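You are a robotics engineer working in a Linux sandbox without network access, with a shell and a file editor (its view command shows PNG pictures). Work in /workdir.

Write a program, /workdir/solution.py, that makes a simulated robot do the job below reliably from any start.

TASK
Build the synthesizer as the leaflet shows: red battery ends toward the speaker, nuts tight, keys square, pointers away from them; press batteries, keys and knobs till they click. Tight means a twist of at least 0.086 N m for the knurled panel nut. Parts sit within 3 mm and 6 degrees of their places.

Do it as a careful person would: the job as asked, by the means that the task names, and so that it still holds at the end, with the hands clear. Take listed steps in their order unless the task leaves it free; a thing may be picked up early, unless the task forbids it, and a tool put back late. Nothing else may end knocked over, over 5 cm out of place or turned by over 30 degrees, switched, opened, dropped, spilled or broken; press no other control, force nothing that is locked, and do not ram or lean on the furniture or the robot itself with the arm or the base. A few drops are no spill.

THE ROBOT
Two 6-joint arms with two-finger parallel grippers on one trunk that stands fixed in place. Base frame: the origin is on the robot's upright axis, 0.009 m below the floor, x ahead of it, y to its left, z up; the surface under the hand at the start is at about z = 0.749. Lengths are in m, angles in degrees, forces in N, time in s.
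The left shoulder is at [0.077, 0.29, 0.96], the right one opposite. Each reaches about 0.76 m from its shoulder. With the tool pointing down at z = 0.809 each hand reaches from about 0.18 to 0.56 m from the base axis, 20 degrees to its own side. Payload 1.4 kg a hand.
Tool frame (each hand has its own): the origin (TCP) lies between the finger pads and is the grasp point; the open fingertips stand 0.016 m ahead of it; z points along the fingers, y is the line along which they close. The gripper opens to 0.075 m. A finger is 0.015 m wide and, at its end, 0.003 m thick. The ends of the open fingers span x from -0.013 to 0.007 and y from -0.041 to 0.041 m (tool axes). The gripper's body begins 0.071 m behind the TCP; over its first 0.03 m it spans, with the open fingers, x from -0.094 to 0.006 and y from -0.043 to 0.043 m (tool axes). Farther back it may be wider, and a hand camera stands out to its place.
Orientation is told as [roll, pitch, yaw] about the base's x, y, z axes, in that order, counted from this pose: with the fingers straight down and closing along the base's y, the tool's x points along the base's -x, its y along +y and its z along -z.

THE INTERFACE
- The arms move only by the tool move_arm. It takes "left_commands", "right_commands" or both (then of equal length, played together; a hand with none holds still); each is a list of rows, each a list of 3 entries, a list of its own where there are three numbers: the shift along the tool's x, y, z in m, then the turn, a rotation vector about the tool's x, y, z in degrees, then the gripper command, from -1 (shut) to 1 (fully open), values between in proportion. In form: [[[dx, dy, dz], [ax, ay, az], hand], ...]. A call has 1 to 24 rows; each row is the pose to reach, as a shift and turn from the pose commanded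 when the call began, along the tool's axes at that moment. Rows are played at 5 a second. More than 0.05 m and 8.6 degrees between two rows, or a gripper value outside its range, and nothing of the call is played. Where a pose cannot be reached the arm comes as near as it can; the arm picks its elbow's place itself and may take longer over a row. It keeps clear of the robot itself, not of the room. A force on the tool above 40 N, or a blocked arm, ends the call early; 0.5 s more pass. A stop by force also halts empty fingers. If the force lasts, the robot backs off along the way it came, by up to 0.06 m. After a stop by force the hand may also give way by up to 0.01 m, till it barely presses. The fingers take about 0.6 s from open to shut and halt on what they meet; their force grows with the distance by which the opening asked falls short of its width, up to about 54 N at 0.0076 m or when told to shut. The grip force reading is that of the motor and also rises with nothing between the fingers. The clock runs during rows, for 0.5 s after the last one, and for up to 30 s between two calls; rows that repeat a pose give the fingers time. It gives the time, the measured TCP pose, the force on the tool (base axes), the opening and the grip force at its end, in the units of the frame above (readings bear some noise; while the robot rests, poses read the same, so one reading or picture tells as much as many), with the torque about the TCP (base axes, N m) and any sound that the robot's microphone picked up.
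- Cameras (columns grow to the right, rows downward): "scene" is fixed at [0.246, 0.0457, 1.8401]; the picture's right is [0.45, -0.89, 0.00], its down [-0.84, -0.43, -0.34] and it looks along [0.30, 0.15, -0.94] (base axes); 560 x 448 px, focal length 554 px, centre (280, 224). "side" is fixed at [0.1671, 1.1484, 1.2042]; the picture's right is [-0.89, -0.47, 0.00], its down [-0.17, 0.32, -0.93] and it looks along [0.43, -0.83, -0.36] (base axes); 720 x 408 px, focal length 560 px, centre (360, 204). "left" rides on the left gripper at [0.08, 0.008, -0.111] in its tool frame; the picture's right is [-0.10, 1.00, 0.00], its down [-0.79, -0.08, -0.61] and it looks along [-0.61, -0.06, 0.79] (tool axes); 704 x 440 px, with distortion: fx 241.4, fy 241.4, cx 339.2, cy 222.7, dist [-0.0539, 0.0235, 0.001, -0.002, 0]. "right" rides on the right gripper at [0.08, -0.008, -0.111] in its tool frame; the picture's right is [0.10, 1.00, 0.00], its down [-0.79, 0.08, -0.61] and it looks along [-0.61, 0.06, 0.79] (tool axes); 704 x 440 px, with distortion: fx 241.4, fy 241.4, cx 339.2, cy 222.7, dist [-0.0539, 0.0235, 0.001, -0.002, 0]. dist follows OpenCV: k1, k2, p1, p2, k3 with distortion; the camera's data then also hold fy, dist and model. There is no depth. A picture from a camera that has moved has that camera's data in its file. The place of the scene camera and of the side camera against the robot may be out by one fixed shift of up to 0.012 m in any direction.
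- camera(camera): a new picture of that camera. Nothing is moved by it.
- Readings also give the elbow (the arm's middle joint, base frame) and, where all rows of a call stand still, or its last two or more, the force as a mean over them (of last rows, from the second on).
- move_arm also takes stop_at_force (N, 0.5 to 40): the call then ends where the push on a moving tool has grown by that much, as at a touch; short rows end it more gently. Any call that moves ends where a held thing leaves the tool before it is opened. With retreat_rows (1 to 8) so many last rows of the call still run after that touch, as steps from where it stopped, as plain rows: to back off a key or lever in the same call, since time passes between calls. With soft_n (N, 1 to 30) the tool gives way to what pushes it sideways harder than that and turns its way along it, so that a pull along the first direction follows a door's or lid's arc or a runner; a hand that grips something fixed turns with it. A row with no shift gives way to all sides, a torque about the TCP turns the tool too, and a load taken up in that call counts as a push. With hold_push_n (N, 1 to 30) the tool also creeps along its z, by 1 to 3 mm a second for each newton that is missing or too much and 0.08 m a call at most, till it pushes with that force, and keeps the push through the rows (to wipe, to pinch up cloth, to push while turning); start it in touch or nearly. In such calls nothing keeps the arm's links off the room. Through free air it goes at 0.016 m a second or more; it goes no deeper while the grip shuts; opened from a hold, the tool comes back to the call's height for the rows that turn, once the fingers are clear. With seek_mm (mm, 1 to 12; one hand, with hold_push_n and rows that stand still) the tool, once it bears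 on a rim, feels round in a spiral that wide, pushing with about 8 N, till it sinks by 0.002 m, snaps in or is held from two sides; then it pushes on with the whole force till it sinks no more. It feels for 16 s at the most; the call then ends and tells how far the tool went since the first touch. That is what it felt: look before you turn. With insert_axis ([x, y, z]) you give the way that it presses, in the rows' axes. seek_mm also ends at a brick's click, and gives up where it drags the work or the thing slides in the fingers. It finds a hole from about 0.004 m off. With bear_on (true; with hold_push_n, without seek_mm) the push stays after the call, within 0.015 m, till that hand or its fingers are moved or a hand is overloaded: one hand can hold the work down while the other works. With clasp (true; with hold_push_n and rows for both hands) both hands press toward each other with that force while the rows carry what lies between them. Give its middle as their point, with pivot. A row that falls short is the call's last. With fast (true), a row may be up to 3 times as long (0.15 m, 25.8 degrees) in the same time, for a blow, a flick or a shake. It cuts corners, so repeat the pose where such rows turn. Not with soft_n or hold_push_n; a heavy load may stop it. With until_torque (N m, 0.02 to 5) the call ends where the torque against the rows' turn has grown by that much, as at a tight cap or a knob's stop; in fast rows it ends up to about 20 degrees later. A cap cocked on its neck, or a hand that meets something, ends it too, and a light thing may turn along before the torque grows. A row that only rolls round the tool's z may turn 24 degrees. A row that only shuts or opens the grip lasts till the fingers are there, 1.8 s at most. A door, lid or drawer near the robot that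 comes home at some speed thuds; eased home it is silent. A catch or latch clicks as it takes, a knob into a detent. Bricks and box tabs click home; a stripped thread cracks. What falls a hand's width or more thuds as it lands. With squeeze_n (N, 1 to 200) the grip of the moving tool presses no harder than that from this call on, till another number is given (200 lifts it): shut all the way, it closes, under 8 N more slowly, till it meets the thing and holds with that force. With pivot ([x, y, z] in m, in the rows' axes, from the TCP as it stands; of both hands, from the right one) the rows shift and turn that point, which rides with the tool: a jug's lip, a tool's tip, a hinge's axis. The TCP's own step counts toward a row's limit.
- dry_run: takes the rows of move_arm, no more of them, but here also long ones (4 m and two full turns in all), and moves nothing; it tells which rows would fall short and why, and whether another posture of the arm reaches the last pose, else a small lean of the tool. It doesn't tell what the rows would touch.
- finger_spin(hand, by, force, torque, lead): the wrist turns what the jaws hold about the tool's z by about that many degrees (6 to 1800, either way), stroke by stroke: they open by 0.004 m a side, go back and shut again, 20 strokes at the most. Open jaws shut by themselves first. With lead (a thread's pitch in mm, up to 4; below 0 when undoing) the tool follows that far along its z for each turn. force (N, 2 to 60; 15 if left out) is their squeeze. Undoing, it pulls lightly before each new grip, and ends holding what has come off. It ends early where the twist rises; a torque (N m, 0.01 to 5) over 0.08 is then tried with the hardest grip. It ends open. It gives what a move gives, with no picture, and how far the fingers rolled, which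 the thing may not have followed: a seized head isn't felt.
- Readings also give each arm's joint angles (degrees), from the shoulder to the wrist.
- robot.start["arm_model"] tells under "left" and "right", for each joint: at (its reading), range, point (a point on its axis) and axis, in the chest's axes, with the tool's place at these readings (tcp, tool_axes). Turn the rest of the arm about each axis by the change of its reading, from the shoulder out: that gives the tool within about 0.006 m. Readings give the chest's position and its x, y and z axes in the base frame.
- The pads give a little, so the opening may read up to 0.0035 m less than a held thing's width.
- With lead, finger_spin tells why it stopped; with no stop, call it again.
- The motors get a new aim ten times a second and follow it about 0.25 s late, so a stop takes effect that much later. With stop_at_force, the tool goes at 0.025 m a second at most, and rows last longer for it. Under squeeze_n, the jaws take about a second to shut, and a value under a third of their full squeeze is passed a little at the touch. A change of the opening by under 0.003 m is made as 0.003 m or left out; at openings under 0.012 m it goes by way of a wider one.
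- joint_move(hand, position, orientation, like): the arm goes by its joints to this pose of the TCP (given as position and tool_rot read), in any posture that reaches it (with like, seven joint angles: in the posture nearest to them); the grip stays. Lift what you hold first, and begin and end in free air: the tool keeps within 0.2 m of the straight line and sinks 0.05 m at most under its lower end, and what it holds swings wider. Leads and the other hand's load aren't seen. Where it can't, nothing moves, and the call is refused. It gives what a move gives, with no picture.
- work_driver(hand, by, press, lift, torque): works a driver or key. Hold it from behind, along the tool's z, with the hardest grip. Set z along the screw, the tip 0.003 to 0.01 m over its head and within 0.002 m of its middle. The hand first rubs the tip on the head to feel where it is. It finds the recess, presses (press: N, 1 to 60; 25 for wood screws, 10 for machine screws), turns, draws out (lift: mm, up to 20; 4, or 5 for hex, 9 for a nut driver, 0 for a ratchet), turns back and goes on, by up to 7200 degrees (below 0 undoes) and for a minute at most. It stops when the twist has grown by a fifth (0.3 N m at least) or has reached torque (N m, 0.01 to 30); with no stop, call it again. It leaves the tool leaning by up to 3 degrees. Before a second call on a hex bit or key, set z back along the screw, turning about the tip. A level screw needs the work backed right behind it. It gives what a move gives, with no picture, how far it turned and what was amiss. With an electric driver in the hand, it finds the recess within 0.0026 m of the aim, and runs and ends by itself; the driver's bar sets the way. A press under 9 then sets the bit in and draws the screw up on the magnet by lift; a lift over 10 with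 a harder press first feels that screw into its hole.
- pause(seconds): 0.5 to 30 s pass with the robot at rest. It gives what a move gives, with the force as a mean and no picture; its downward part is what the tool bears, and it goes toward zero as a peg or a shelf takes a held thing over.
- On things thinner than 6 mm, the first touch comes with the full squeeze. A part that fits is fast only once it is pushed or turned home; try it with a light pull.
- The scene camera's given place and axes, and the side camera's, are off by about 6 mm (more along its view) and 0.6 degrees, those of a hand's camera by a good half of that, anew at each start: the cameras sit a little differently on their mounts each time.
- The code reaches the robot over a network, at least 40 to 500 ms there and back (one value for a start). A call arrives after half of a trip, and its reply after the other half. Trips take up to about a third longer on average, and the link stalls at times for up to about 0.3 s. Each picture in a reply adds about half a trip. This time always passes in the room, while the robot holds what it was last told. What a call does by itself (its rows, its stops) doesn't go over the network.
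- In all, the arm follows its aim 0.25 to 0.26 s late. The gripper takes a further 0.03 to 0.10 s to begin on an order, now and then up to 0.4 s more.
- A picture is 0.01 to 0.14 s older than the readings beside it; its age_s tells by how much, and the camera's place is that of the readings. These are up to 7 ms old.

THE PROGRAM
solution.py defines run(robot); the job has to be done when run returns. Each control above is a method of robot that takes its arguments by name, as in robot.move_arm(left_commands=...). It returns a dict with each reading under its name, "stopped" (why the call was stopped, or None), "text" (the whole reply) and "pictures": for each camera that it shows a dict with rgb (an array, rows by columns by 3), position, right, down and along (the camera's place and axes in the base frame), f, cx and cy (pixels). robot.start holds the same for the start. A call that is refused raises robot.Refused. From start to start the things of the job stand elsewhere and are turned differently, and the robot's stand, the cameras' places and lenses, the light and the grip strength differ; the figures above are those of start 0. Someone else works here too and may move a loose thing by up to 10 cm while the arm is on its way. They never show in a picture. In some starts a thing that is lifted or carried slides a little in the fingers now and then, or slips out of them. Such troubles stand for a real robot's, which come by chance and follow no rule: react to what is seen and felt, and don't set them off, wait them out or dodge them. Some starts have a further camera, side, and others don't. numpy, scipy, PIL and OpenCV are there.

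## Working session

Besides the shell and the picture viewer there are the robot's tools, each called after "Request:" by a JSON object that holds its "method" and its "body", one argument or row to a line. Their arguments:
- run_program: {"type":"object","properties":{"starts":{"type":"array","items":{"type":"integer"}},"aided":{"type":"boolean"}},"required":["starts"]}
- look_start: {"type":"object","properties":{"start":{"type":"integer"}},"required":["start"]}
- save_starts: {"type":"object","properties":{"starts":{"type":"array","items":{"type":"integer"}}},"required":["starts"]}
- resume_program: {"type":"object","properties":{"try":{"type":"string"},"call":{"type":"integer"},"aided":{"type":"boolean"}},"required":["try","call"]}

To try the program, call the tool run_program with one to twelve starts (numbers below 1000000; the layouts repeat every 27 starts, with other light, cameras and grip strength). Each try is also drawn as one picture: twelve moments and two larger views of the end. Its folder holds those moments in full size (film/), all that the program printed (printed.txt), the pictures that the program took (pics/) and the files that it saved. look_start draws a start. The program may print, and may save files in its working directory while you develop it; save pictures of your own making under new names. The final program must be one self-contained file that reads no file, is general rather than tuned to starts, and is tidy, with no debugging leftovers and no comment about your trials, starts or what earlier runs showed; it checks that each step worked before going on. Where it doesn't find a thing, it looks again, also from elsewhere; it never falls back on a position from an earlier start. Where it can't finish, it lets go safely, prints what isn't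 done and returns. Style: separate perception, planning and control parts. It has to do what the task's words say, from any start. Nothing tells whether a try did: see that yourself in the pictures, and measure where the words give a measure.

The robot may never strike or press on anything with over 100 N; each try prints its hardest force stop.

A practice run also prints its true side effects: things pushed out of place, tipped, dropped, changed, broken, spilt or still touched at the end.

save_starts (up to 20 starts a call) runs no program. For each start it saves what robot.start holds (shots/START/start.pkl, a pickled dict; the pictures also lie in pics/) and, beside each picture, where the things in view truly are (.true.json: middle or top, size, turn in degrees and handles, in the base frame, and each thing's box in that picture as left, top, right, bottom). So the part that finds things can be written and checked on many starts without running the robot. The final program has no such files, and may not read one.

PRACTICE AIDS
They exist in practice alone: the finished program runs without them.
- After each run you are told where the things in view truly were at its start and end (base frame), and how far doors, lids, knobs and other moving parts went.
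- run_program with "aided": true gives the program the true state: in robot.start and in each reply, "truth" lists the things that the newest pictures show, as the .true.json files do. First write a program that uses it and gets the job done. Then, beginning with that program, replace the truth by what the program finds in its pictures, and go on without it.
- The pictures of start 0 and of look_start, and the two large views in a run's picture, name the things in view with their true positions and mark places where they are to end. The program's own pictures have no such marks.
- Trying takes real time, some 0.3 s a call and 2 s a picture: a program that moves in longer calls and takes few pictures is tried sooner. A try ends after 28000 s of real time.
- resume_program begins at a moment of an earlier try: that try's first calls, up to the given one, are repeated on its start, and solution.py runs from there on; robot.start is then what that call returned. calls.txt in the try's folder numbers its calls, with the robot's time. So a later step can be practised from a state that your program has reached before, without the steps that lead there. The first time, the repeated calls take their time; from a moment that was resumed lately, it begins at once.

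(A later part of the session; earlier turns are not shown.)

```bash
cd /workdir && cat parts/h_job.py
```

```text
# =============================================================================
# The job 1: looking around
# =============================================================================

NUDGED = doubt((5, 5, 0), (0, 0, 3))
SLID = doubt(3, 7)


class Lookout:
    """Takes the cameras to where something is to be seen. One arm works at a time; the other waits aside."""
    # Bearing and distance from the shoulder, height over the table, outward tilt.
    PARKED = {"left": (50, 250, 185, 0), "right": (-50, 250, 185, 0)}
    ROUNDS = {
        "left": [(50, 260, 140, 0), (40, 460, 150, 10), (18, 470, 215, 15), (15, 340, 140, 0), (0, 250, 140, 0),
                 (-15, 460, 150, 10), (-25, 330, 225, 0), (-42, 460, 140, 10), (-50, 260, 140, 0)],
        "right": [(-10, 260, 140, 0), (-5, 460, 150, 10), (20, 470, 215, 15), (42, 460, 140, 10), (22, 360, 140, 0),
                  (45, 260, 140, 0), (15, 230, 140, 0)]}

    def __init__(self, robot, scene, planner):
        self.robot, self.scene, self.planner = robot, scene, planner
        self.finder = Finder(scene)
        self.arms = {side: Arm(robot, scene, side) for side in SHOULDERS}
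        self.active = None
        self.random = np.random.default_rng(0)
        self.rounds_made = 0

    def posture(self, side, bearing, distance, height, tilt):
        place = shift(*SHOULDERS[side][:2], self.scene.table.pose[Z, 3] + height) @ turn(Z, bearing) @ shift(distance)
        return solve_joints(side, place @ turn(Y, -tilt) @ FINGERS_DOWN)

    def spread_arms(self):
        for side in ("right", "left"):
            self.arms[side].jump(self.posture(side, *self.PARKED[side]))

    def use(self, side):
        """Parks the arm that worked last, unless it is this one."""
        if self.active not in (side, None):
            self.arms[self.active].travel(self.posture(self.active, *self.PARKED[self.active]))
        self.active = side
        return self.arms.get(side)

    def shoot(self, arm):
        shot = self.scene.shot(arm.side, self.robot.camera(camera=arm.side)["pictures"][arm.side])
        self.scene.recall(shot)
        if arm.opening:
            self.scene.track_fingers(shot)
        self.scene.mask_gripper(shot)
        return shot

    def shoot_from(self, side, joints):
        arm = self.use(side)
        arm.opening = 75
        arm.travel(joints)
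        return self.shoot(arm)

    def circle(self, target, swings=(-45, 0, 45)):
        """Shots of a point from several sides."""
        side = min(SHOULDERS, key=lambda side: norm(target - SHOULDERS[side]) - 60 * (side == self.active))
        tools = [self.planner.vantage(side, target, swing + self.random.uniform(-8, 8)) for swing in swings]
        return [self.shoot_from(side, self.arms[side].joints_for(tool)) for cost, tool in tools if np.isfinite(cost)]

    def follow(self, body, shots, leeway=None):
        """Tracks a body through shots, nearest first; gives how many of them show it."""
        scene, count = self.scene, 0
        for shot in sorted(shots, key=lambda shot: norm(shot.picture.reported[:3, 3] - body.pose[:3, 3])):
            scene.recall(shot)
            count += scene.track(shot, body, 0.47, 0.25, None if count else leeway) is not None
        return count

    def views(self, shots):
        """The shots, each with its camera's pose as the long things in it tell."""
        scene, views = self.scene, []
        for shot in shots:
            scene.recall(shot)
            for body in scene.known():
                if body.kind in LONG_KINDS:
                    scene.track(shot, body, 0.55, 0.25)
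            views.append(scene.recall(shot))
        return views

    def see_stack(self, shot):
        """Tracks the plinth with the layers on it; tells whether any of them shows."""
        self.scene.plinth.loosen(0.04 * NUDGED)
        if not any([self.scene.track(shot, body, 0.5, 0.08) for body in self.scene.layers()]):
            self.scene.plinth.loosen(NUDGED)
            return any([self.scene.track(shot, body, 0.47, 0.2) for body in self.scene.layers()])
        return True

    def find_long(self, body, shots):
        """Looks for a long thing where it was, else all over the shots. A covered plinth is found by its top layer."""
        scene = self.scene
        top = scene.layers()[0] if body is scene.plinth else body
        if body.parent:
            body.loosen(NUDGED)
            if self.follow(top, shots, SLID * 4 if body.kind in RESTS else None):
                return True
        if top is body:
            return self.finder.long_thing(body, shots) and self.follow(body, shots) > 0
        seat = top.local
        found = self.finder.long_thing(top, shots, seat[Z, 3] - RESTS[top.kind][0])
        if found:
            body.put(scene.table, flat_under(top.local @ inv(seat)), NUDGED)
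        top.put(body, seat, doubt(0.5, 0.3))
        return found and self.follow(top, shots) > 0

    def survey(self):
        """Looks over the whole table with both hands, each time from other places, and finds all loose things."""
        scene, shots = self.scene, []
        loose = [part for part in scene.parts if part.kind not in LONG_KINDS and part.parent is not scene.plinth]
        for part in loose:
            part.parent = None
        for (side, stops), tray, others in zip(self.ROUNDS.items(), scene.trays, ([scene.plinth, scene.board], [scene.panel])):
            change = self.random.uniform([-8, 0, 0, 0], [8, 40, 30, 5]) * min(self.rounds_made, 1)
            own = [self.shoot_from(side, self.posture(side, *stop + change)) for stop in stops]
            if self.find_long(tray, own):
                own += sum((self.circle(point, [0]) for point in carry(tray.pose, [[70, -70, 15], [70, 70, 15]])), [])
            for body in others:
                if body.parent is not scene.plinth:
                    self.find_long(body, own)
            shots += own
        self.rounds_made += 1
        for body in [scene.plinth, scene.board, scene.panel, *scene.trays]:
            if body.parent is None:
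                self.find_long(body, shots)
        views = self.views(shots)
        for name in LOOKS:
            alike = [part for part in loose if part.name == name]
            if alike:
                self.finder.small_parts(alike, views)
        scene.catch_up()

    def inspect(self, part, seat=None):
        """Looks closely at a part where it was last seen, and searches the table if it isn't there."""
        for _ in range(3):
            if part.parent is None:
                self.survey()
            if part.parent:
                last = part.pose
                shots = self.circle(last[:3, 3])
                if part.kind in LONG_KINDS:
                    found = self.find_long(part, shots)
                else:
                    self.scene.plinth.loosen(0.2 * NUDGED)
                    views = self.views(shots)
                    guesses = [part.pose, self.scene.plinth.pose @ seat] * (part.parent is self.scene.plinth)
                    found = self.finder.small_parts([part], views, guesses)
                self.scene.catch_up()
                if found:
                    return
                self.finder.mistaken.append(last[:3, 3])
                part.parent = None
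        raise Lost(f"the {part.name} isn't to be found")


# =============================================================================
# The job 2: handling the parts
# =============================================================================

class Hands:
    """Takes, fits, lays down, presses and tightens, and checks each of these."""
    SQUEEZE = {"battery": 40, "speaker": 30}

    def __init__(self, scene, planner, lookout):
        self.scene, self.planner, self.lookout = scene, planner, lookout
        self.taken_from = None

    def approach(self, part, move):
        """Brings the hand down to a part, looking on the way that it still lies there."""
        arm, grip = self.lookout.use(move.side), move.grasp.grips
        arm.opening = move.grasp.opening
        arm.hover(part.pose @ grip)
        part.loosen(doubt((1, 1, 0), (0, 0, 1), part.pose))
        if not self.scene.track(self.lookout.shoot(arm), part, 0.36, leeway=doubt((4, 4, 0), (0, 0, 3), part.pose)):
            raise Setback(f"the {part.name} isn't where it was")
        arm.settle(shift(z=16) @ part.pose @ grip, 1.2)
        if not self.scene.track(self.lookout.shoot(arm), part, 0.33):
            raise Setback(f"the {part.name} isn't under the hand")
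        return arm

    def pick(self, part, move):
        arm, grasp = self.approach(part, move), move.grasp
        miss = arm.ease(part.pose @ grasp.grips)
        if norm(miss) > 1.3:
            miss = arm.ease(shift(*-0.5 * miss) @ part.pose @ grasp.grips) - 0.5 * miss
        if miss[Z] > 3.5:
            raise Setback("the fingers don't get down")
        if abs(arm.grip(self.SQUEEZE.get(part.kind, 200)) + 1 - grasp.width) > 3.2:
            raise Setback(f"the {part.name} isn't well between the fingers")
        # The pads centre and square the part; along them it stays as it lay.
        held = moved(np.eye(4), twist_between(arm.model.pose, part.pose @ grasp.grips) * [1, 0, 1, 0, 1, 0]) @ inv(grasp.grips)
        from_tips = adjoint(inv(held) @ shift(z=FINGERTIP - 2))
        spin = 7 if part.kind == "knob" or grasp.width < 10 else 1.5
        self.taken_from = Move(0, move.side, grasp._replace(eased=grasp.grips), part.pose, False)
        arm.load = part.put(arm.model, held, from_tips @ doubt((1, 0.3, 0.6), (1.5, 2, spin)) @ from_tips.T)
        arm.lift(30)
        self.check_grip(arm, grasp)

    @staticmethod
    def check_grip(arm, grasp):
        if arm.model.opening < 0.7 * grasp.width - 2:
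            raise Setback(f"the {arm.load.name} has slipped out")

    def see_load(self, arm, shot):
        return self.scene.track(shot, arm.load, 0.4, leeway=doubt((3, 0.3, 3), (4, 10, 4), arm.load.local))

    def let_go(self, arm, parent, opening):
        part, place = arm.load, arm.load.pose
        part.put(parent, inv(parent.pose) @ place, doubt(1.5, 2))
        if part is self.scene.plinth:
            part.put(parent, flat_under(part.local), NUDGED)
        arm.open_to(opening)
        arm.lift(HOVER)

    def lay(self, part, move):
        """Sets the held part down on a free place."""
        arm, tool = self.lookout.arms[move.side], move.goal @ move.grasp.eased
        arm.hover(tool)
        self.see_load(arm, self.lookout.shoot(arm))
        lowest, floor = (carry(place, part.shape.points)[:, Z].min() for place in (tool @ part.local, move.goal))
        arm.ease(shift(z=min(floor - lowest, 6) - 1) @ tool, 5)
        self.let_go(arm, self.scene.table, move.grasp.opening)

    def slide(self, part, move):
        """Slides a flat part by bearing on it lightly with the fingertips."""
        arm, grip = self.approach(part, move), move.grasp.grips
        arm.ease(shift(z=-6) @ part.pose @ grip, 3)
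        arm.ease(shift(z=-7) @ move.goal @ grip, 3)
        part.put(self.scene.table, inv(self.scene.table.pose) @ move.goal, NUDGED)
        arm.lift(HOVER)

    def fit(self, part, move):
        """Lowers the held part onto its seat, and lets go once it has sunk in."""
        arm, plinth, lookout = self.lookout.arms[move.side], self.scene.plinth, self.lookout
        seat, clear = inv(plinth.pose) @ move.goal, CLEAR_OF_SEAT[part.kind]

        def tool(x=0.0, y=0.0, z=0.0):
            return plinth.pose @ shift(x, y, z) @ seat @ inv(part.local)

        arm.hover(tool(y=-50 * (part.kind in RESTS)), clear + 25)
        if not lookout.see_stack(lookout.shoot(arm)):
            raise Displaced("the plinth isn't where it was")
        for attempt, offset in enumerate(((0, 0), (0, 0), (0, 1.5), (0, -1.5))):
            self.check_grip(arm, move.grasp)
            for _ in range(3):
                aimed = tool(*offset, clear)
                arm.settle(aimed)
                shot = lookout.shoot(arm)
                self.see_load(arm, shot)
                if not lookout.see_stack(shot) and part.kind not in RESTS:
                    raise Displaced("the plinth isn't under the hand")
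                if apart(aimed @ part.local, tool(*offset, clear) @ part.local, max(part.shape.radius, 25)) < 1:
                    break
            arm.snapped = False
            arm.ease(tool(*offset, -3), 2)
            if (inv(plinth.pose @ seat) @ part.pose)[Z, 3] < SUNK_IN[part.kind]:
                if part.kind in CLICKING:
                    arm.press((10, 17, 24))
                self.let_go(arm, plinth, move.grasp.opening - 4)
                return arm.snapped
            arm.lift(clear + 3)
        raise Setback(f"the {part.name} doesn't go onto its seat")

    def push_home(self, part):
        """Presses a part that sits on its seat with the shut fingertips; tells whether it snapped."""
        move = self.planner.fingertips_on(part)
        arm, top = self.lookout.use(move.side), inv(self.scene.plinth.pose) @ move.goal @ move.grasp.grips
        arm.opening = 0
        arm.hover(move.goal @ move.grasp.grips, 25)
        if not self.lookout.see_stack(self.lookout.shoot(arm)):
            raise Displaced("the plinth isn't where it was")
        arm.settle(shift(z=7) @ self.scene.plinth.pose @ top, 1)
        arm.snapped = False
        arm.ease(shift(z=-4) @ self.scene.plinth.pose @ top, 2)
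        arm.press((12, 20, 27, 33, 37))
        arm.lift(HOVER)
        return arm.snapped

    def tighten(self, nut, seat):
        """Turns a nut down stroke by stroke till it resists, then gives it a firm last twist."""
        plinth, lookout = self.scene.plinth, self.lookout
        side = min(SHOULDERS, key=lambda side: norm(nut.pose[:3, 3] - SHOULDERS[side]))
        arm, rise = lookout.use(side), np.clip(nut.local[Z, 3] - seat[Z, 3], 0, NUT_TRAVEL)

        def tool(angle, height):
            place = shift(*carry(plinth.pose @ seat, [0, 0, rise + 11.5 + height])[0])
            return place @ turn(Z, heading(place[:3, 3] - SHOULDERS[side]) + angle) @ FINGERS_DOWN

        def sweep(start, end, step, height):
            angles = np.linspace(start, end, 2 + int(abs(end - start) / step))
            return np.array([arm.joints_for(tool(angle, height)) for angle in angles])

        arm.opening = 30
        arm.hover(tool(STROKE, 0), 22)
        for _ in range(24):
            if not lookout.see_stack(lookout.shoot(arm)):
                raise Displaced("the plinth isn't where it was")
            arm.settle(tool(STROKE, 0), 1.2)
            if abs(arm.grip(30) - 15.5) > 2.5:
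                raise Setback("the nut isn't between the fingers")
            resisted = arm.wind(sweep(STROKE, -STROKE, 7.9, -5))
            angle = wrapped(heading(arm.model.pose[:3, X]) - heading(tool(0, 0)[:3, X]))
            tight = resisted and angle > STROKE - 35 and arm.wrench(arm.joints_for(tool(angle, -10)), NUT_TWIST)
            arm.open_to(30)
            if tight:
                arm.lift(HOVER)
                return
            rise = max(rise - NUT_PITCH * (STROKE - angle) / 360, 0)
            arm.play(list(sweep(angle, STROKE, 12, 0)), fast=True)
        raise Setback("the nut doesn't get tight")

    def recover(self):
        """After a setback: puts a held part back where it lay, and brings the hand clear."""
        arm = self.lookout.arms[self.lookout.active or "left"]
        for last_chance in (False, False, True):
            try:
                if arm.load and (last_chance or arm.model.opening < 2.5):
                    self.let_go(arm, self.scene.table, min(arm.model.opening + 10, 75))
                elif arm.load:
                    self.lay(arm.load, self.taken_from)
                else:
                    arm.open_to(max(arm.opening, min(arm.model.opening + 8, 75) * (arm.opening == 0)))
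                    arm.lift(20)
                return
            except Setback:
                continue


# =============================================================================
# The job 3: the leaflet's steps
# =============================================================================

class Assembly:
    ATTEMPTS = 12

    def __init__(self, robot):
        self.scene = scene = Scene(robot.start)
        self.planner = Planner(scene)
        self.lookout = Lookout(robot, scene, self.planner)
        self.hands = Hands(scene, self.planner, self.lookout)
        self.steps = list(zip(scene.parts, [None, *SEATS]))

    def build(self):
        self.lookout.spread_arms()
        while self.steps:
            part, seat = self.steps[0]
            if seat is None:
                self.bring_plinth()
            else:
                self.install(part, seat)
            self.steps.pop(0)

    def bring_plinth(self):
        """Stands the plinth where both hands can work on it."""
        plinth, shunned = self.scene.plinth, []
        for attempt in range(self.ATTEMPTS):
            try:
                self.lookout.inspect(plinth)
                places = self.planner.work_places()
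                if apart(places, plinth.pose, STUDS[1]).min() < 25 + 10 * attempt:
                    return
                move = self.planner.next_move(plinth, places, shunned)
                self.hands.pick(plinth, move)
                self.hands.lay(plinth, move)
            except Setback:
                self.hands.recover()
        raise Lost("the plinth can't be brought within reach")

    def install(self, part, seat):
        """Brings a part onto its seat, by way of free places where need be, and makes it fast."""
        shunned, in_view, fast, presses = [], False, False, 0
        for _ in range(self.ATTEMPTS):
            move = None
            try:
                if not in_view:
                    self.lookout.inspect(part, seat)
                if self.sits(part, seat, SUNK_IN[part.kind]):
                    if self.sits(part, seat, 2.5) and (fast or presses > 2 or part.kind not in (*CLICKING, "nut")):
                        return
                    if part.kind == "nut":
                        self.hands.tighten(part, seat)
                        fast = True
                    else:
                        fast, presses = self.hands.push_home(part) or fast, presses + 1
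                    part.local[Z, 3] = seat[Z, 3]
                else:
                    move, fast = self.plan(part, seat, shunned), False
                    tried = part.pose @ move.grasp.grips
                    if move.grasp.width == 0:
                        self.hands.slide(part, move)
                    else:
                        self.hands.pick(part, move)
                        fast = self.hands.fit(part, move) if move.final else self.hands.lay(part, move)
                in_view = part.parent is self.scene.plinth and self.glance(part)
            except Setback as setback:
                self.hands.recover()
                in_view = False
                if isinstance(setback, Displaced):
                    self.bring_plinth()
                elif move:
                    shunned.append(tried)
        raise Lost(f"the {part.name} can't be brought home")

    def plan(self, part, seat, shunned):
        goals = combine(self.scene.plinth.pose, seat, SYMMETRIES.get(part.kind, np.eye(4)))
        move = self.planner.next_move(part, goals, shunned)
        if part is self.scene.panel and move.cost > 6.5:
            move = min(move, self.planner.slide(part, goals), key=lambda option: option.cost)
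        if not np.isfinite(move.cost):
            raise Setback(f"the {part.name} is out of reach")
        return move

    def glance(self, part):
        """One look, from where the hand is, at a part that it has just left on the plinth."""
        shot = self.lookout.shoot(self.lookout.arms[self.lookout.active])
        part.loosen(doubt(1, 1.5))
        return self.lookout.see_stack(shot) and self.scene.track(shot, part, 0.45, 0.25) is not None

    def sits(self, part, seat, proud):
        """Whether a part stands square on its seat, at most that much too high; it then counts as on the plinth."""
        plinth = self.scene.plinth
        miss = inv(plinth.pose @ seat) @ part.pose
        askew = abs(wrapped(heading(miss[:3, X]), {"speaker": 1, "nut": 1, "key": 90}.get(part.kind, 360)))
        tilt = abs(np.degrees(miss[Z, X])) if part.kind == "battery" else lean(miss)
        sitting = norm(miss[:2, 3]) < 3 and -4 < miss[Z, 3] < proud and askew < 5.5 and tilt < (3 if part.kind in RESTS else 9)
        if sitting and part.parent is not plinth:
            part.put(plinth, seat @ miss, doubt(0.5, 0.5))
        return sitting


def run(robot):
    assembly = Assembly(robot)
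    try:
        assembly.build()
    except (Lost, Setback) as reason:
        print(f"Stopped: {reason}. Not done:", ", ".join(part.name for part, _ in assembly.steps))
        assembly.hands.recover()
    try:
        assembly.lookout.use(None)
    except Setback as reason:
        print("The hand could not be parked:", reason)
```

```bash
cd /workdir && cat dev/log.py dev/job.py tools/st.py tools/lg.sh tools/lib.py build.py tools/plan0.py tools/truth.py; ls runs shots | head -80
```

```text
# ---- dev harness
import pickle, time, os, traceback
np.set_printoptions(precision=2,suppress=True,linewidth=170); cv2.setNumThreads(1)
_F=None
def log(*a):
    global _F
    if _F is None: _F=open('log.txt','w')
    print(*a,file=_F,flush=True)
class Spy:
    def __init__(s,robot):
        s.robot=robot; s.start=robot.start; s.Refused=robot.Refused; s.n=0; s.last=robot.start; s.f=open('replies.pkl','wb'); pickle.dump(robot.start,s.f)
    def __getattr__(s,name):
        def call(**kw):
            s.n+=1
            try: r=getattr(s.robot,name)(**kw)
            except s.Refused as e: log('  #',s.n,name,'REFUSED',e); pickle.dump((name,kw,str(e)),s.f); raise
            keep=dict(r); keep['pictures']={c:{**p,'rgb':cv2.imencode('.png',p['rgb'],[cv2.IMWRITE_PNG_COMPRESSION,1])[1]} for c,p in r['pictures'].items()}
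            pickle.dump((name,kw,keep),s.f); s.f.flush()
            if name!='camera':
                s.last=r; t=[l for l in r['text'].split('\n') if l and not l.startswith(('left_','right_','chest','time','stop')) and 'joints allow' not in l]
                if t or r['stopped']: log('  #',s.n,name,r['time'],(r['stopped'] or '').split('): ')[-1][:60],t)
            return r
        return call
class Hybrid:
    def __init__(s,robot):
        st=os.getcwd().split('start')[-1].split('_')[0]
        run,n=[l.split() for l in open('/workdir/resume.txt') if l.split()[0].split('start')[-1].split('_')[0]==st][-1]
        f=open(f'/workdir/runs/{run}/replies.pkl','rb'); s.start=pickle.load(f); s.R=[pickle.load(f) for _ in range(int(n))]; s.robot=robot; s.Refused=robot.Refused; s.last=s.start
    def __getattr__(s,name):
        def call(**kw):
            while name=='camera' and s.R and s.R[0][0]!='camera': s.R.pop(0)
            if not s.R: return getattr(s.robot,name)(**kw)
            if name!='camera' and s.R[0][0]=='camera': return s.last
            r=s.R.pop(0)[2]
            if not s.R: log('=== LIVE')
            if isinstance(r,str): raise s.Refused(r)
            if name!='camera': s.last=r
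            return {**r,'pictures':{c:{**p,'rgb':cv2.imdecode(p['rgb'],1)} for c,p in r['pictures'].items()}}
        return call
def rel(a,b):
    t=twist_between(a,b); return np.r_[t[:3],np.degrees(t[3:])]
def tpose(t):
    T=shift(*np.multiply(t['centre'],1000))@turn(Z,t['yaw']); k=t['name'].split()[-1]
    return T@{'plinth':shift(z=-33),'board':shift(z=-12),'panel':shift(z=-1.5)}.get(k,np.eye(4))
def polar(h,az,r,z,tilt=0,yaw=0): return shift(*SHOULDERS[h][:2],z)@turn(Z,az)@shift(r)@turn(Z,yaw)@turn(Y,-tilt)@FINGERS_DOWN
_final_run=globals().get("run")
def run(robot):
    t0=time.process_time(); spy=Spy(Hybrid(robot) if robot.start['time']>0 else robot)
    try: main(spy)
    except Exception: log(traceback.format_exc()); print('CRASH')
    log('cpu',round(time.process_time()-t0),'calls',spy.n,'time',spy.last['time'])
_job_run=_final_run
def _ypr(T): return Rotation.from_matrix(T[:3,:3]).as_euler('ZYX',True).round(1)
def _true(b):
    c=[t for t in _TR[0] or [] if b.name in t['name']]
    if not c or not b.parent: return ''
    t=min(c,key=lambda t:norm(tpose(t)[:3,3]-b.pose[:3,3])); return f"[true d {(b.pose[:3,3]-tpose(t)[:3,3]).round(1)} yaw {wrapped(heading(b.pose[:,0])-t['yaw']):.1f} tilt {t['tilt']}]"
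_TR=[None]; _SPY=[None]; _A=[None]
def _body(b): return f"{b.name} in {getattr(b.parent,'name',getattr(b.parent,'side',None))} {b.local[:3,3].round(1)} {_ypr(b.local)}"
def _fmt(a):
    if isinstance(a,Body): return a.name
    if isinstance(a,Move): return f"Move({a.cost:.1f} {a.side} w{a.grasp.width:.0f} t{180-lean(a.grasp.grips):.0f} x{a.grasp.grips[0,3]:.0f} {'final' if a.final else 'relay'} to {a.goal[:3,3].round()} {heading(a.goal[:,0]):.0f})"
    if isinstance(a,(bool,np.bool_,int,str)): return str(a)
    if isinstance(a,float): return f'{a:.1f}'
    if isinstance(a,np.ndarray) and a.ndim==1: return str(a.round(1))
    return ''
def _wrap(cls,name,pre=False,post=None):
    f=getattr(cls,name)
    def g(self,*a,**k):
        if pre: log(f'> {name}',*map(_fmt,a),f"#{_SPY[0].n} t{_SPY[0].last['time']:.0f}")
        try: r=f(self,*a,**k)
        except (Setback,Lost) as e:
            if not hasattr(e,'seen'): e.seen=1; log('!!',name,type(e).__name__,e,f'#{_SPY[0].n}')
            raise
        if post: log(f'   {name}',_fmt(r),post(self,*a))
        return r
    setattr(cls,name,g)
def _after_survey(self): return ''.join(f'\n      {_body(b)} {_true(b)}' for b in self.scene.trays+self.scene.parts)
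for _n in ('bring_plinth','install'): _wrap(Assembly,_n,True)
_wrap(Assembly,'plan')
_wrap(Assembly,'sits',post=lambda s,p,seat,proud:f'{rel(s.scene.plinth.pose@seat,p.pose).round(1)} {_true(p)}')
for _n in ('pick','lay','slide','fit','push_home','tighten','recover'): _wrap(Hands,_n,True,(lambda *a:'') if _n in('fit','push_home') else None)
_wrap(Hands,'see_load',post=lambda s,arm,shot:rel(np.eye(4),arm.load.local@s.taken_from.grasp.grips).round(1))
_wrap(Lookout,'survey',True,_after_survey)
_wrap(Lookout,'inspect',True,lambda s,p,*a:_body(p)+_true(p))
_wrap(Finder,'long_thing',post=lambda s,b,*a:_body(b))
_wrap(Arm,'grip',post=lambda *a:'')
_wrap(Arm,'press',post=lambda s,f:f'snapped {s.snapped}')
_wrap(Arm,'wrench',post=lambda s,*a:f"lag {(s.aim-s.model.reading)[5]:.1f} T {s.scene.readings[s.side+'_ft_torque']}")
def _ease(self,tool,mm=8,_f=Arm.ease):
    r=_f(self,tool,mm)
    if mm<8 or norm(r)>2: log('   ease',mm,r.round(1))
    return r
Arm.ease=_ease
_seen=[]
def _track(self,shot,body,*a,_f=Scene.track,**k):
    r=_f(self,shot,body,*a,**k); import sys
    if body.kind!='fingers' and sys._getframe(1).f_code.co_name not in('views','follow','long_thing'):
        f=r or self.measure(shot,body); log(f"     see #{_SPY[0].n} {body.kind} {'' if r else 'NO '}{f.score:.2f}/{f.share:.2f}")
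    return r
Scene.track=_track
def _sight(self,part,views,count,near,rise,_f=Finder.sightings):
    r=_f(self,part,views,count,near,rise); log('     sight',part.name,round(rise),*[f'{s.score:.2f}@{s.place[0,3]:.0f},{s.place[1,3]:.0f},t{lean(s.place):.0f}' for s in sorted(r,key=lambda s:-s.score)[:count+1]]); return r
Finder.sightings=_sight
def _init(self,robot,_f=Assembly.__init__): _A[0]=self; _f(self,robot)
Assembly.__init__=_init
_SF=[]
def _shot(s,side,d,_f=Scene.shot):
    if not _SF: _SF.append(open('states.pkl','wb'))
    names={id(b):i for i,b in enumerate(s.belief.members)}
    pickle.dump((_SPY[0].n,[s.belief.covariance]+[(names.get(id(b.parent)),b.local) if hasattr(b,'local') else (b.errors,b.reading,b.opening) for b in s.belief.members]),_SF[0]); _SF[0].flush()
    return _f(s,side,d)
Scene.shot=_shot
def main(robot):
    _SPY[0]=robot; cam=robot.camera
    def camera(**k): r=cam(**k); _TR[0]=r.get('truth'); return r
    robot.camera=camera
    _job_run(robot); log('LEFT',len(_A[0].steps))
exec(open('/workdir/tools/replay.py').read())
import shutil,types
def snap(sc):
    names={id(b):i for i,b in enumerate(sc.belief.members)}
    return [sc.belief.covariance.copy()]+[(names.get(id(b.parent)),b.local.copy()) if hasattr(b,'local') else (b.errors.copy(),b.reading,b.opening) for b in sc.belief.members]
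def rebuild(run):
    """replays the run's own solution and stores the state before each picture"""
    os.makedirs('/tmp/rp',exist_ok=True); G={}; exec(open(f'/workdir/runs/{run}/solution.py').read(),G); R=Fake(run); f=open(f'/workdir/runs/{run}/states.pkl','wb'); o=G['Scene'].shot
    def shot(s,side,d): pickle.dump((R.n,snap(s)),f); return o(s,side,d)
    G['Scene'].shot=shot; os.chdir('/tmp/rp')
    try: G['main'](R)
    except End: pass
    os.chdir('/workdir'); f.close()
class Run:
    def __init__(s,run):
        s.start,s.R=records(run); p=f'/workdir/runs/{run}/states.pkl'
        if not os.path.exists(p): rebuild(run)
        f=open(p,'rb'); s.S={}
        try:
            while 1: n,x=pickle.load(f); s.S[n]=x
        except Exception: pass
        s.sc=Scene(s.start)
    def shot(s,n):
        side=s.R[n-1][1]['camera']; sh=s.sc.shot(side,decode(s.R[n-1][2])['pictures'][side]); i=s.sc.belief.members.index(s.sc.arms[side])
        sh=sh._replace(opening=s.S[n][i+1][2]); s.sc.mask_gripper(sh); return sh
    def at(s,n):
        sc=s.sc; S=s.S[n]; M=sc.belief.members
        for b,x in zip(M,S[1:]):
            if len(x)==2: b.parent=None if x[0] is None else M[x[0]]; b.local=x[1].copy()
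            else: b.read(x[1],x[2]); b.errors=x[0].copy(); b.correct(np.zeros(12))
        sc.belief.covariance=S[0].astype(float); sc.readings=[r[2] for r in s.R[:n] if r[0]!='camera'][-1]
        return s.shot(n)
    def truth(s,n): return s.R[n-1][2].get('truth')
if __name__=='__main__':
    ims=[];L=[]
    for a in sys.argv[1:]:
        if 'start' in a: r=Run(a); continue
        sh=r.at(int(a)); ims.append(draw(r.sc,sh,1.3)[:400]); L.append(a)
    mont(ims,'/tmp/a.png',2,1,L)
#!/bin/bash
# lg.sh RUN FROMPATTERN NLINES : compact log
sed -n "/$2/,\$p" /workdir/runs/$1/log.txt | grep -v '^      [a-z]' | sed 's/^ *//; s/  */ /g; s/\[ /[/g' | awk '/^(>|!!|cpu|Trace|LEFT)/{printf "\n"} {printf "%s; ", $0}' | head -${3:-60} | cut -c1-${4:-520}
import os; os.environ['OPENBLAS_NUM_THREADS']='1'
import sys,glob,pickle,time,json; sys.path[:0]=['/workdir/tools']
for _f in sorted(glob.glob('/workdir/parts/[a-y]_*.py')): exec(compile(open(_f).read(),_f,'exec'))
from mont import mont; import truth
cv2.setNumThreads(1); np.set_printoptions(precision=2,suppress=True,linewidth=170)
def draw(sc,shot,s=2,bodies=None,crop=None):
    im=cv2.resize(shot.picture.rgb,None,fx=s,fy=s,interpolation=cv2.INTER_CUBIC); C=inv(sc.cameras[shot.side].pose); U=[]
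    for b in bodies or sc.trays+sc.parts:
        if b.parent is None: continue
        o=Outline(shot.picture,b.shape,C@b.pose,sc.placed(inv(C),b),3/s)
        if len(o.points): u=((o.in_picture(C@b.pose)[0]+.5)*s).astype(int); im[u[:,1],u[:,0]]=(255,0,255); U.append(u)
    if crop and U: u=np.vstack(U); a=np.maximum(u.min(0)-crop,0); e=u.max(0)+crop; im=im[a[1]:e[1],a[0]:e[0]]
    return im
def tpose(t):
    T=shift(*np.multiply(t['centre'],1000))@turn(Z,t['yaw']); k=t['name'].split()[-1]
    return T@{'plinth':shift(z=-33),'board':shift(z=-12),'panel':shift(z=-1.5)}.get(k,np.eye(4))
def chips(sc,views,shape,place,n=3,size=96,mm=22,without=None,dots=True):
    V=[v for v in views if v.picture.shows(carry(inv(v.camera),place[:3,3])).all()]; V=sorted(V,key=lambda v:norm(v.camera[:3,3]-place[:3,3]))[:n]; out=[]
    for p,c in V:
        view=inv(c)@place; u=p.project(view[:3,3]); s=size/2/(mm*p.focal/view[2,3]); M=np.array([[s,0,size/2-s*u[0]],[0,s,size/2-s*u[1]]])
        im=cv2.warpAffine(p.rgb,M,(size,size),flags=cv2.INTER_CUBIC); o=Outline(p,shape,view,sc.placed(c,without),4/s)
        if len(o.points) and dots: q=np.clip(np.rint(o.in_picture(view)[0]*s+M[:,2]),0,size-1).astype(int); im[q[:,1],q[:,0]]=(255,0,255)
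        out.append(im)
    return np.hstack(out+[np.zeros((size,size,3),np.uint8)]*(n-len(out)))
import sys,glob
src='\n\n'.join(open(f).read() for f in sorted(glob.glob('/workdir/parts/[a-y]_*.py')))
for f in sys.argv[1:]: src+='\n\n'+open(f'/workdir/dev/{f}.py').read()
compile(src,'solution.py','exec'); open('/workdir/solution.py','w').write(src); print(src.count('\n'),'lines')
import symtable,builtins
top=symtable.symtable(src,'s','exec'); names={s.get_name() for s in top.get_symbols() if s.is_assigned() or s.is_imported()}|set(dir(builtins))
def walk(t):
    for s in t.get_symbols():
        if s.is_global() and s.get_name() not in names: print('UNDEFINED',s.get_name(),'in',t.get_name())
    for c in t.get_children(): walk(c)
walk(top)
exec(open('/workdir/tools/lib.py').read())
def scene_from_truth(i):
    sc=Scene(truth.start(i)); th=truth.things(i); z=tpose(th[[t['name'] for t in th].index('synthesizer plinth')])[2,3]
    sc.table.local=shift(z=z)
    for t in th:
        for b in sc.parts:
            if b.parent is None and b.name in t['name']: b.put(sc.table,shift(z=-z)@tpose(t),doubt(1,1)); break
    sc.trays[1].put(sc.table,sc.panel.local@turn(Z,90)@shift(-95.5,0,-18),doubt(1,1)); sc.trays[0].put(sc.table,sc.trays[1].local@shift(0,590),doubt(1,1))
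    return sc
def say(sc,b,m):
    T=b.pose@m.grasp.grips; p=(m.grasp.grips@[0,0,12,1])[:2]
    return f"{m.side[0]}{'F' if m.final else 'r'} {m.cost:.1f} t{180-lean(T):.0f}"+(f" w{m.grasp.width:.0f} x{p[0]:.0f}" if b.kind in('board','panel') else '')
if __name__=='__main__':
  for i in map(int,sys.argv[1:]):
    sc=scene_from_truth(i); pl=Planner(sc); t0=time.time(); out=[]
    m=pl.next_move(sc.plinth,pl.work_places()); out.append(f'{m.goal[:2,3].round()} {heading(m.goal[:,0]):.0f} '+say(sc,sc.plinth,m)); sc.plinth.local=inv(sc.table.pose)@m.goal
    RO=turn(Z,np.arange(0,360,15))
    for b,seat,sym in [(sc.board,shift(z=41),np.eye(4)),(sc.panel,shift(z=53),np.eye(4)),(sc.nuts[0],shift(-118,0,66),RO),(sc.knobs[0],shift(-60,13,64),np.eye(4)),(sc.keys[0],shift(0,-14,62),RO[::6])]:
        if b.parent is None: continue
        m=pl.next_move(b,combine(sc.plinth.pose,seat,sym)); out.append(b.kind[:2]+':'+say(sc,b,m)); b.put(sc.plinth,seat,doubt(1,1))
    print(i,' | '.join(out),f'{time.time()-t0:.0f}s',flush=True)
import json,glob,pickle
def things(i):
    out=[]
    for f in sorted(glob.glob(f'/workdir/shots/{i}/pics/*.true.json')):
        for t in json.load(open(f))['things']:
            if not any(o['name']==t['name'] and o['centre']==t['centre'] for o in out): out.append(t)
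    return out
def start(i): return pickle.load(open(f'/workdir/shots/{i}/start.pkl','rb'))
runs:
003_start0
005_start1
005_start13
005_start2
005_start9
006_start17
006_start2
007_start17
007_start2
007_start5
008_start28
008_start33
008_start36
008_start39
008_start49
008_start53
009_start24
009_start5
009_start8
010_start5
011_start5
012_start5
013_start5
014_start13
014_start20
014_start6
015_start24
015_start8
016_start24
016_start8

shots:
0
1
10
1000
1001
1002
1003
1004
1005
1006
1007
1008
1009
1010
1011
1012
1013
11
12
13
14
15
16
17
18
19
2
20
21
22
23
24
25
26
27
28
29
3
30
4
5
54
55
6
7
8
9
```

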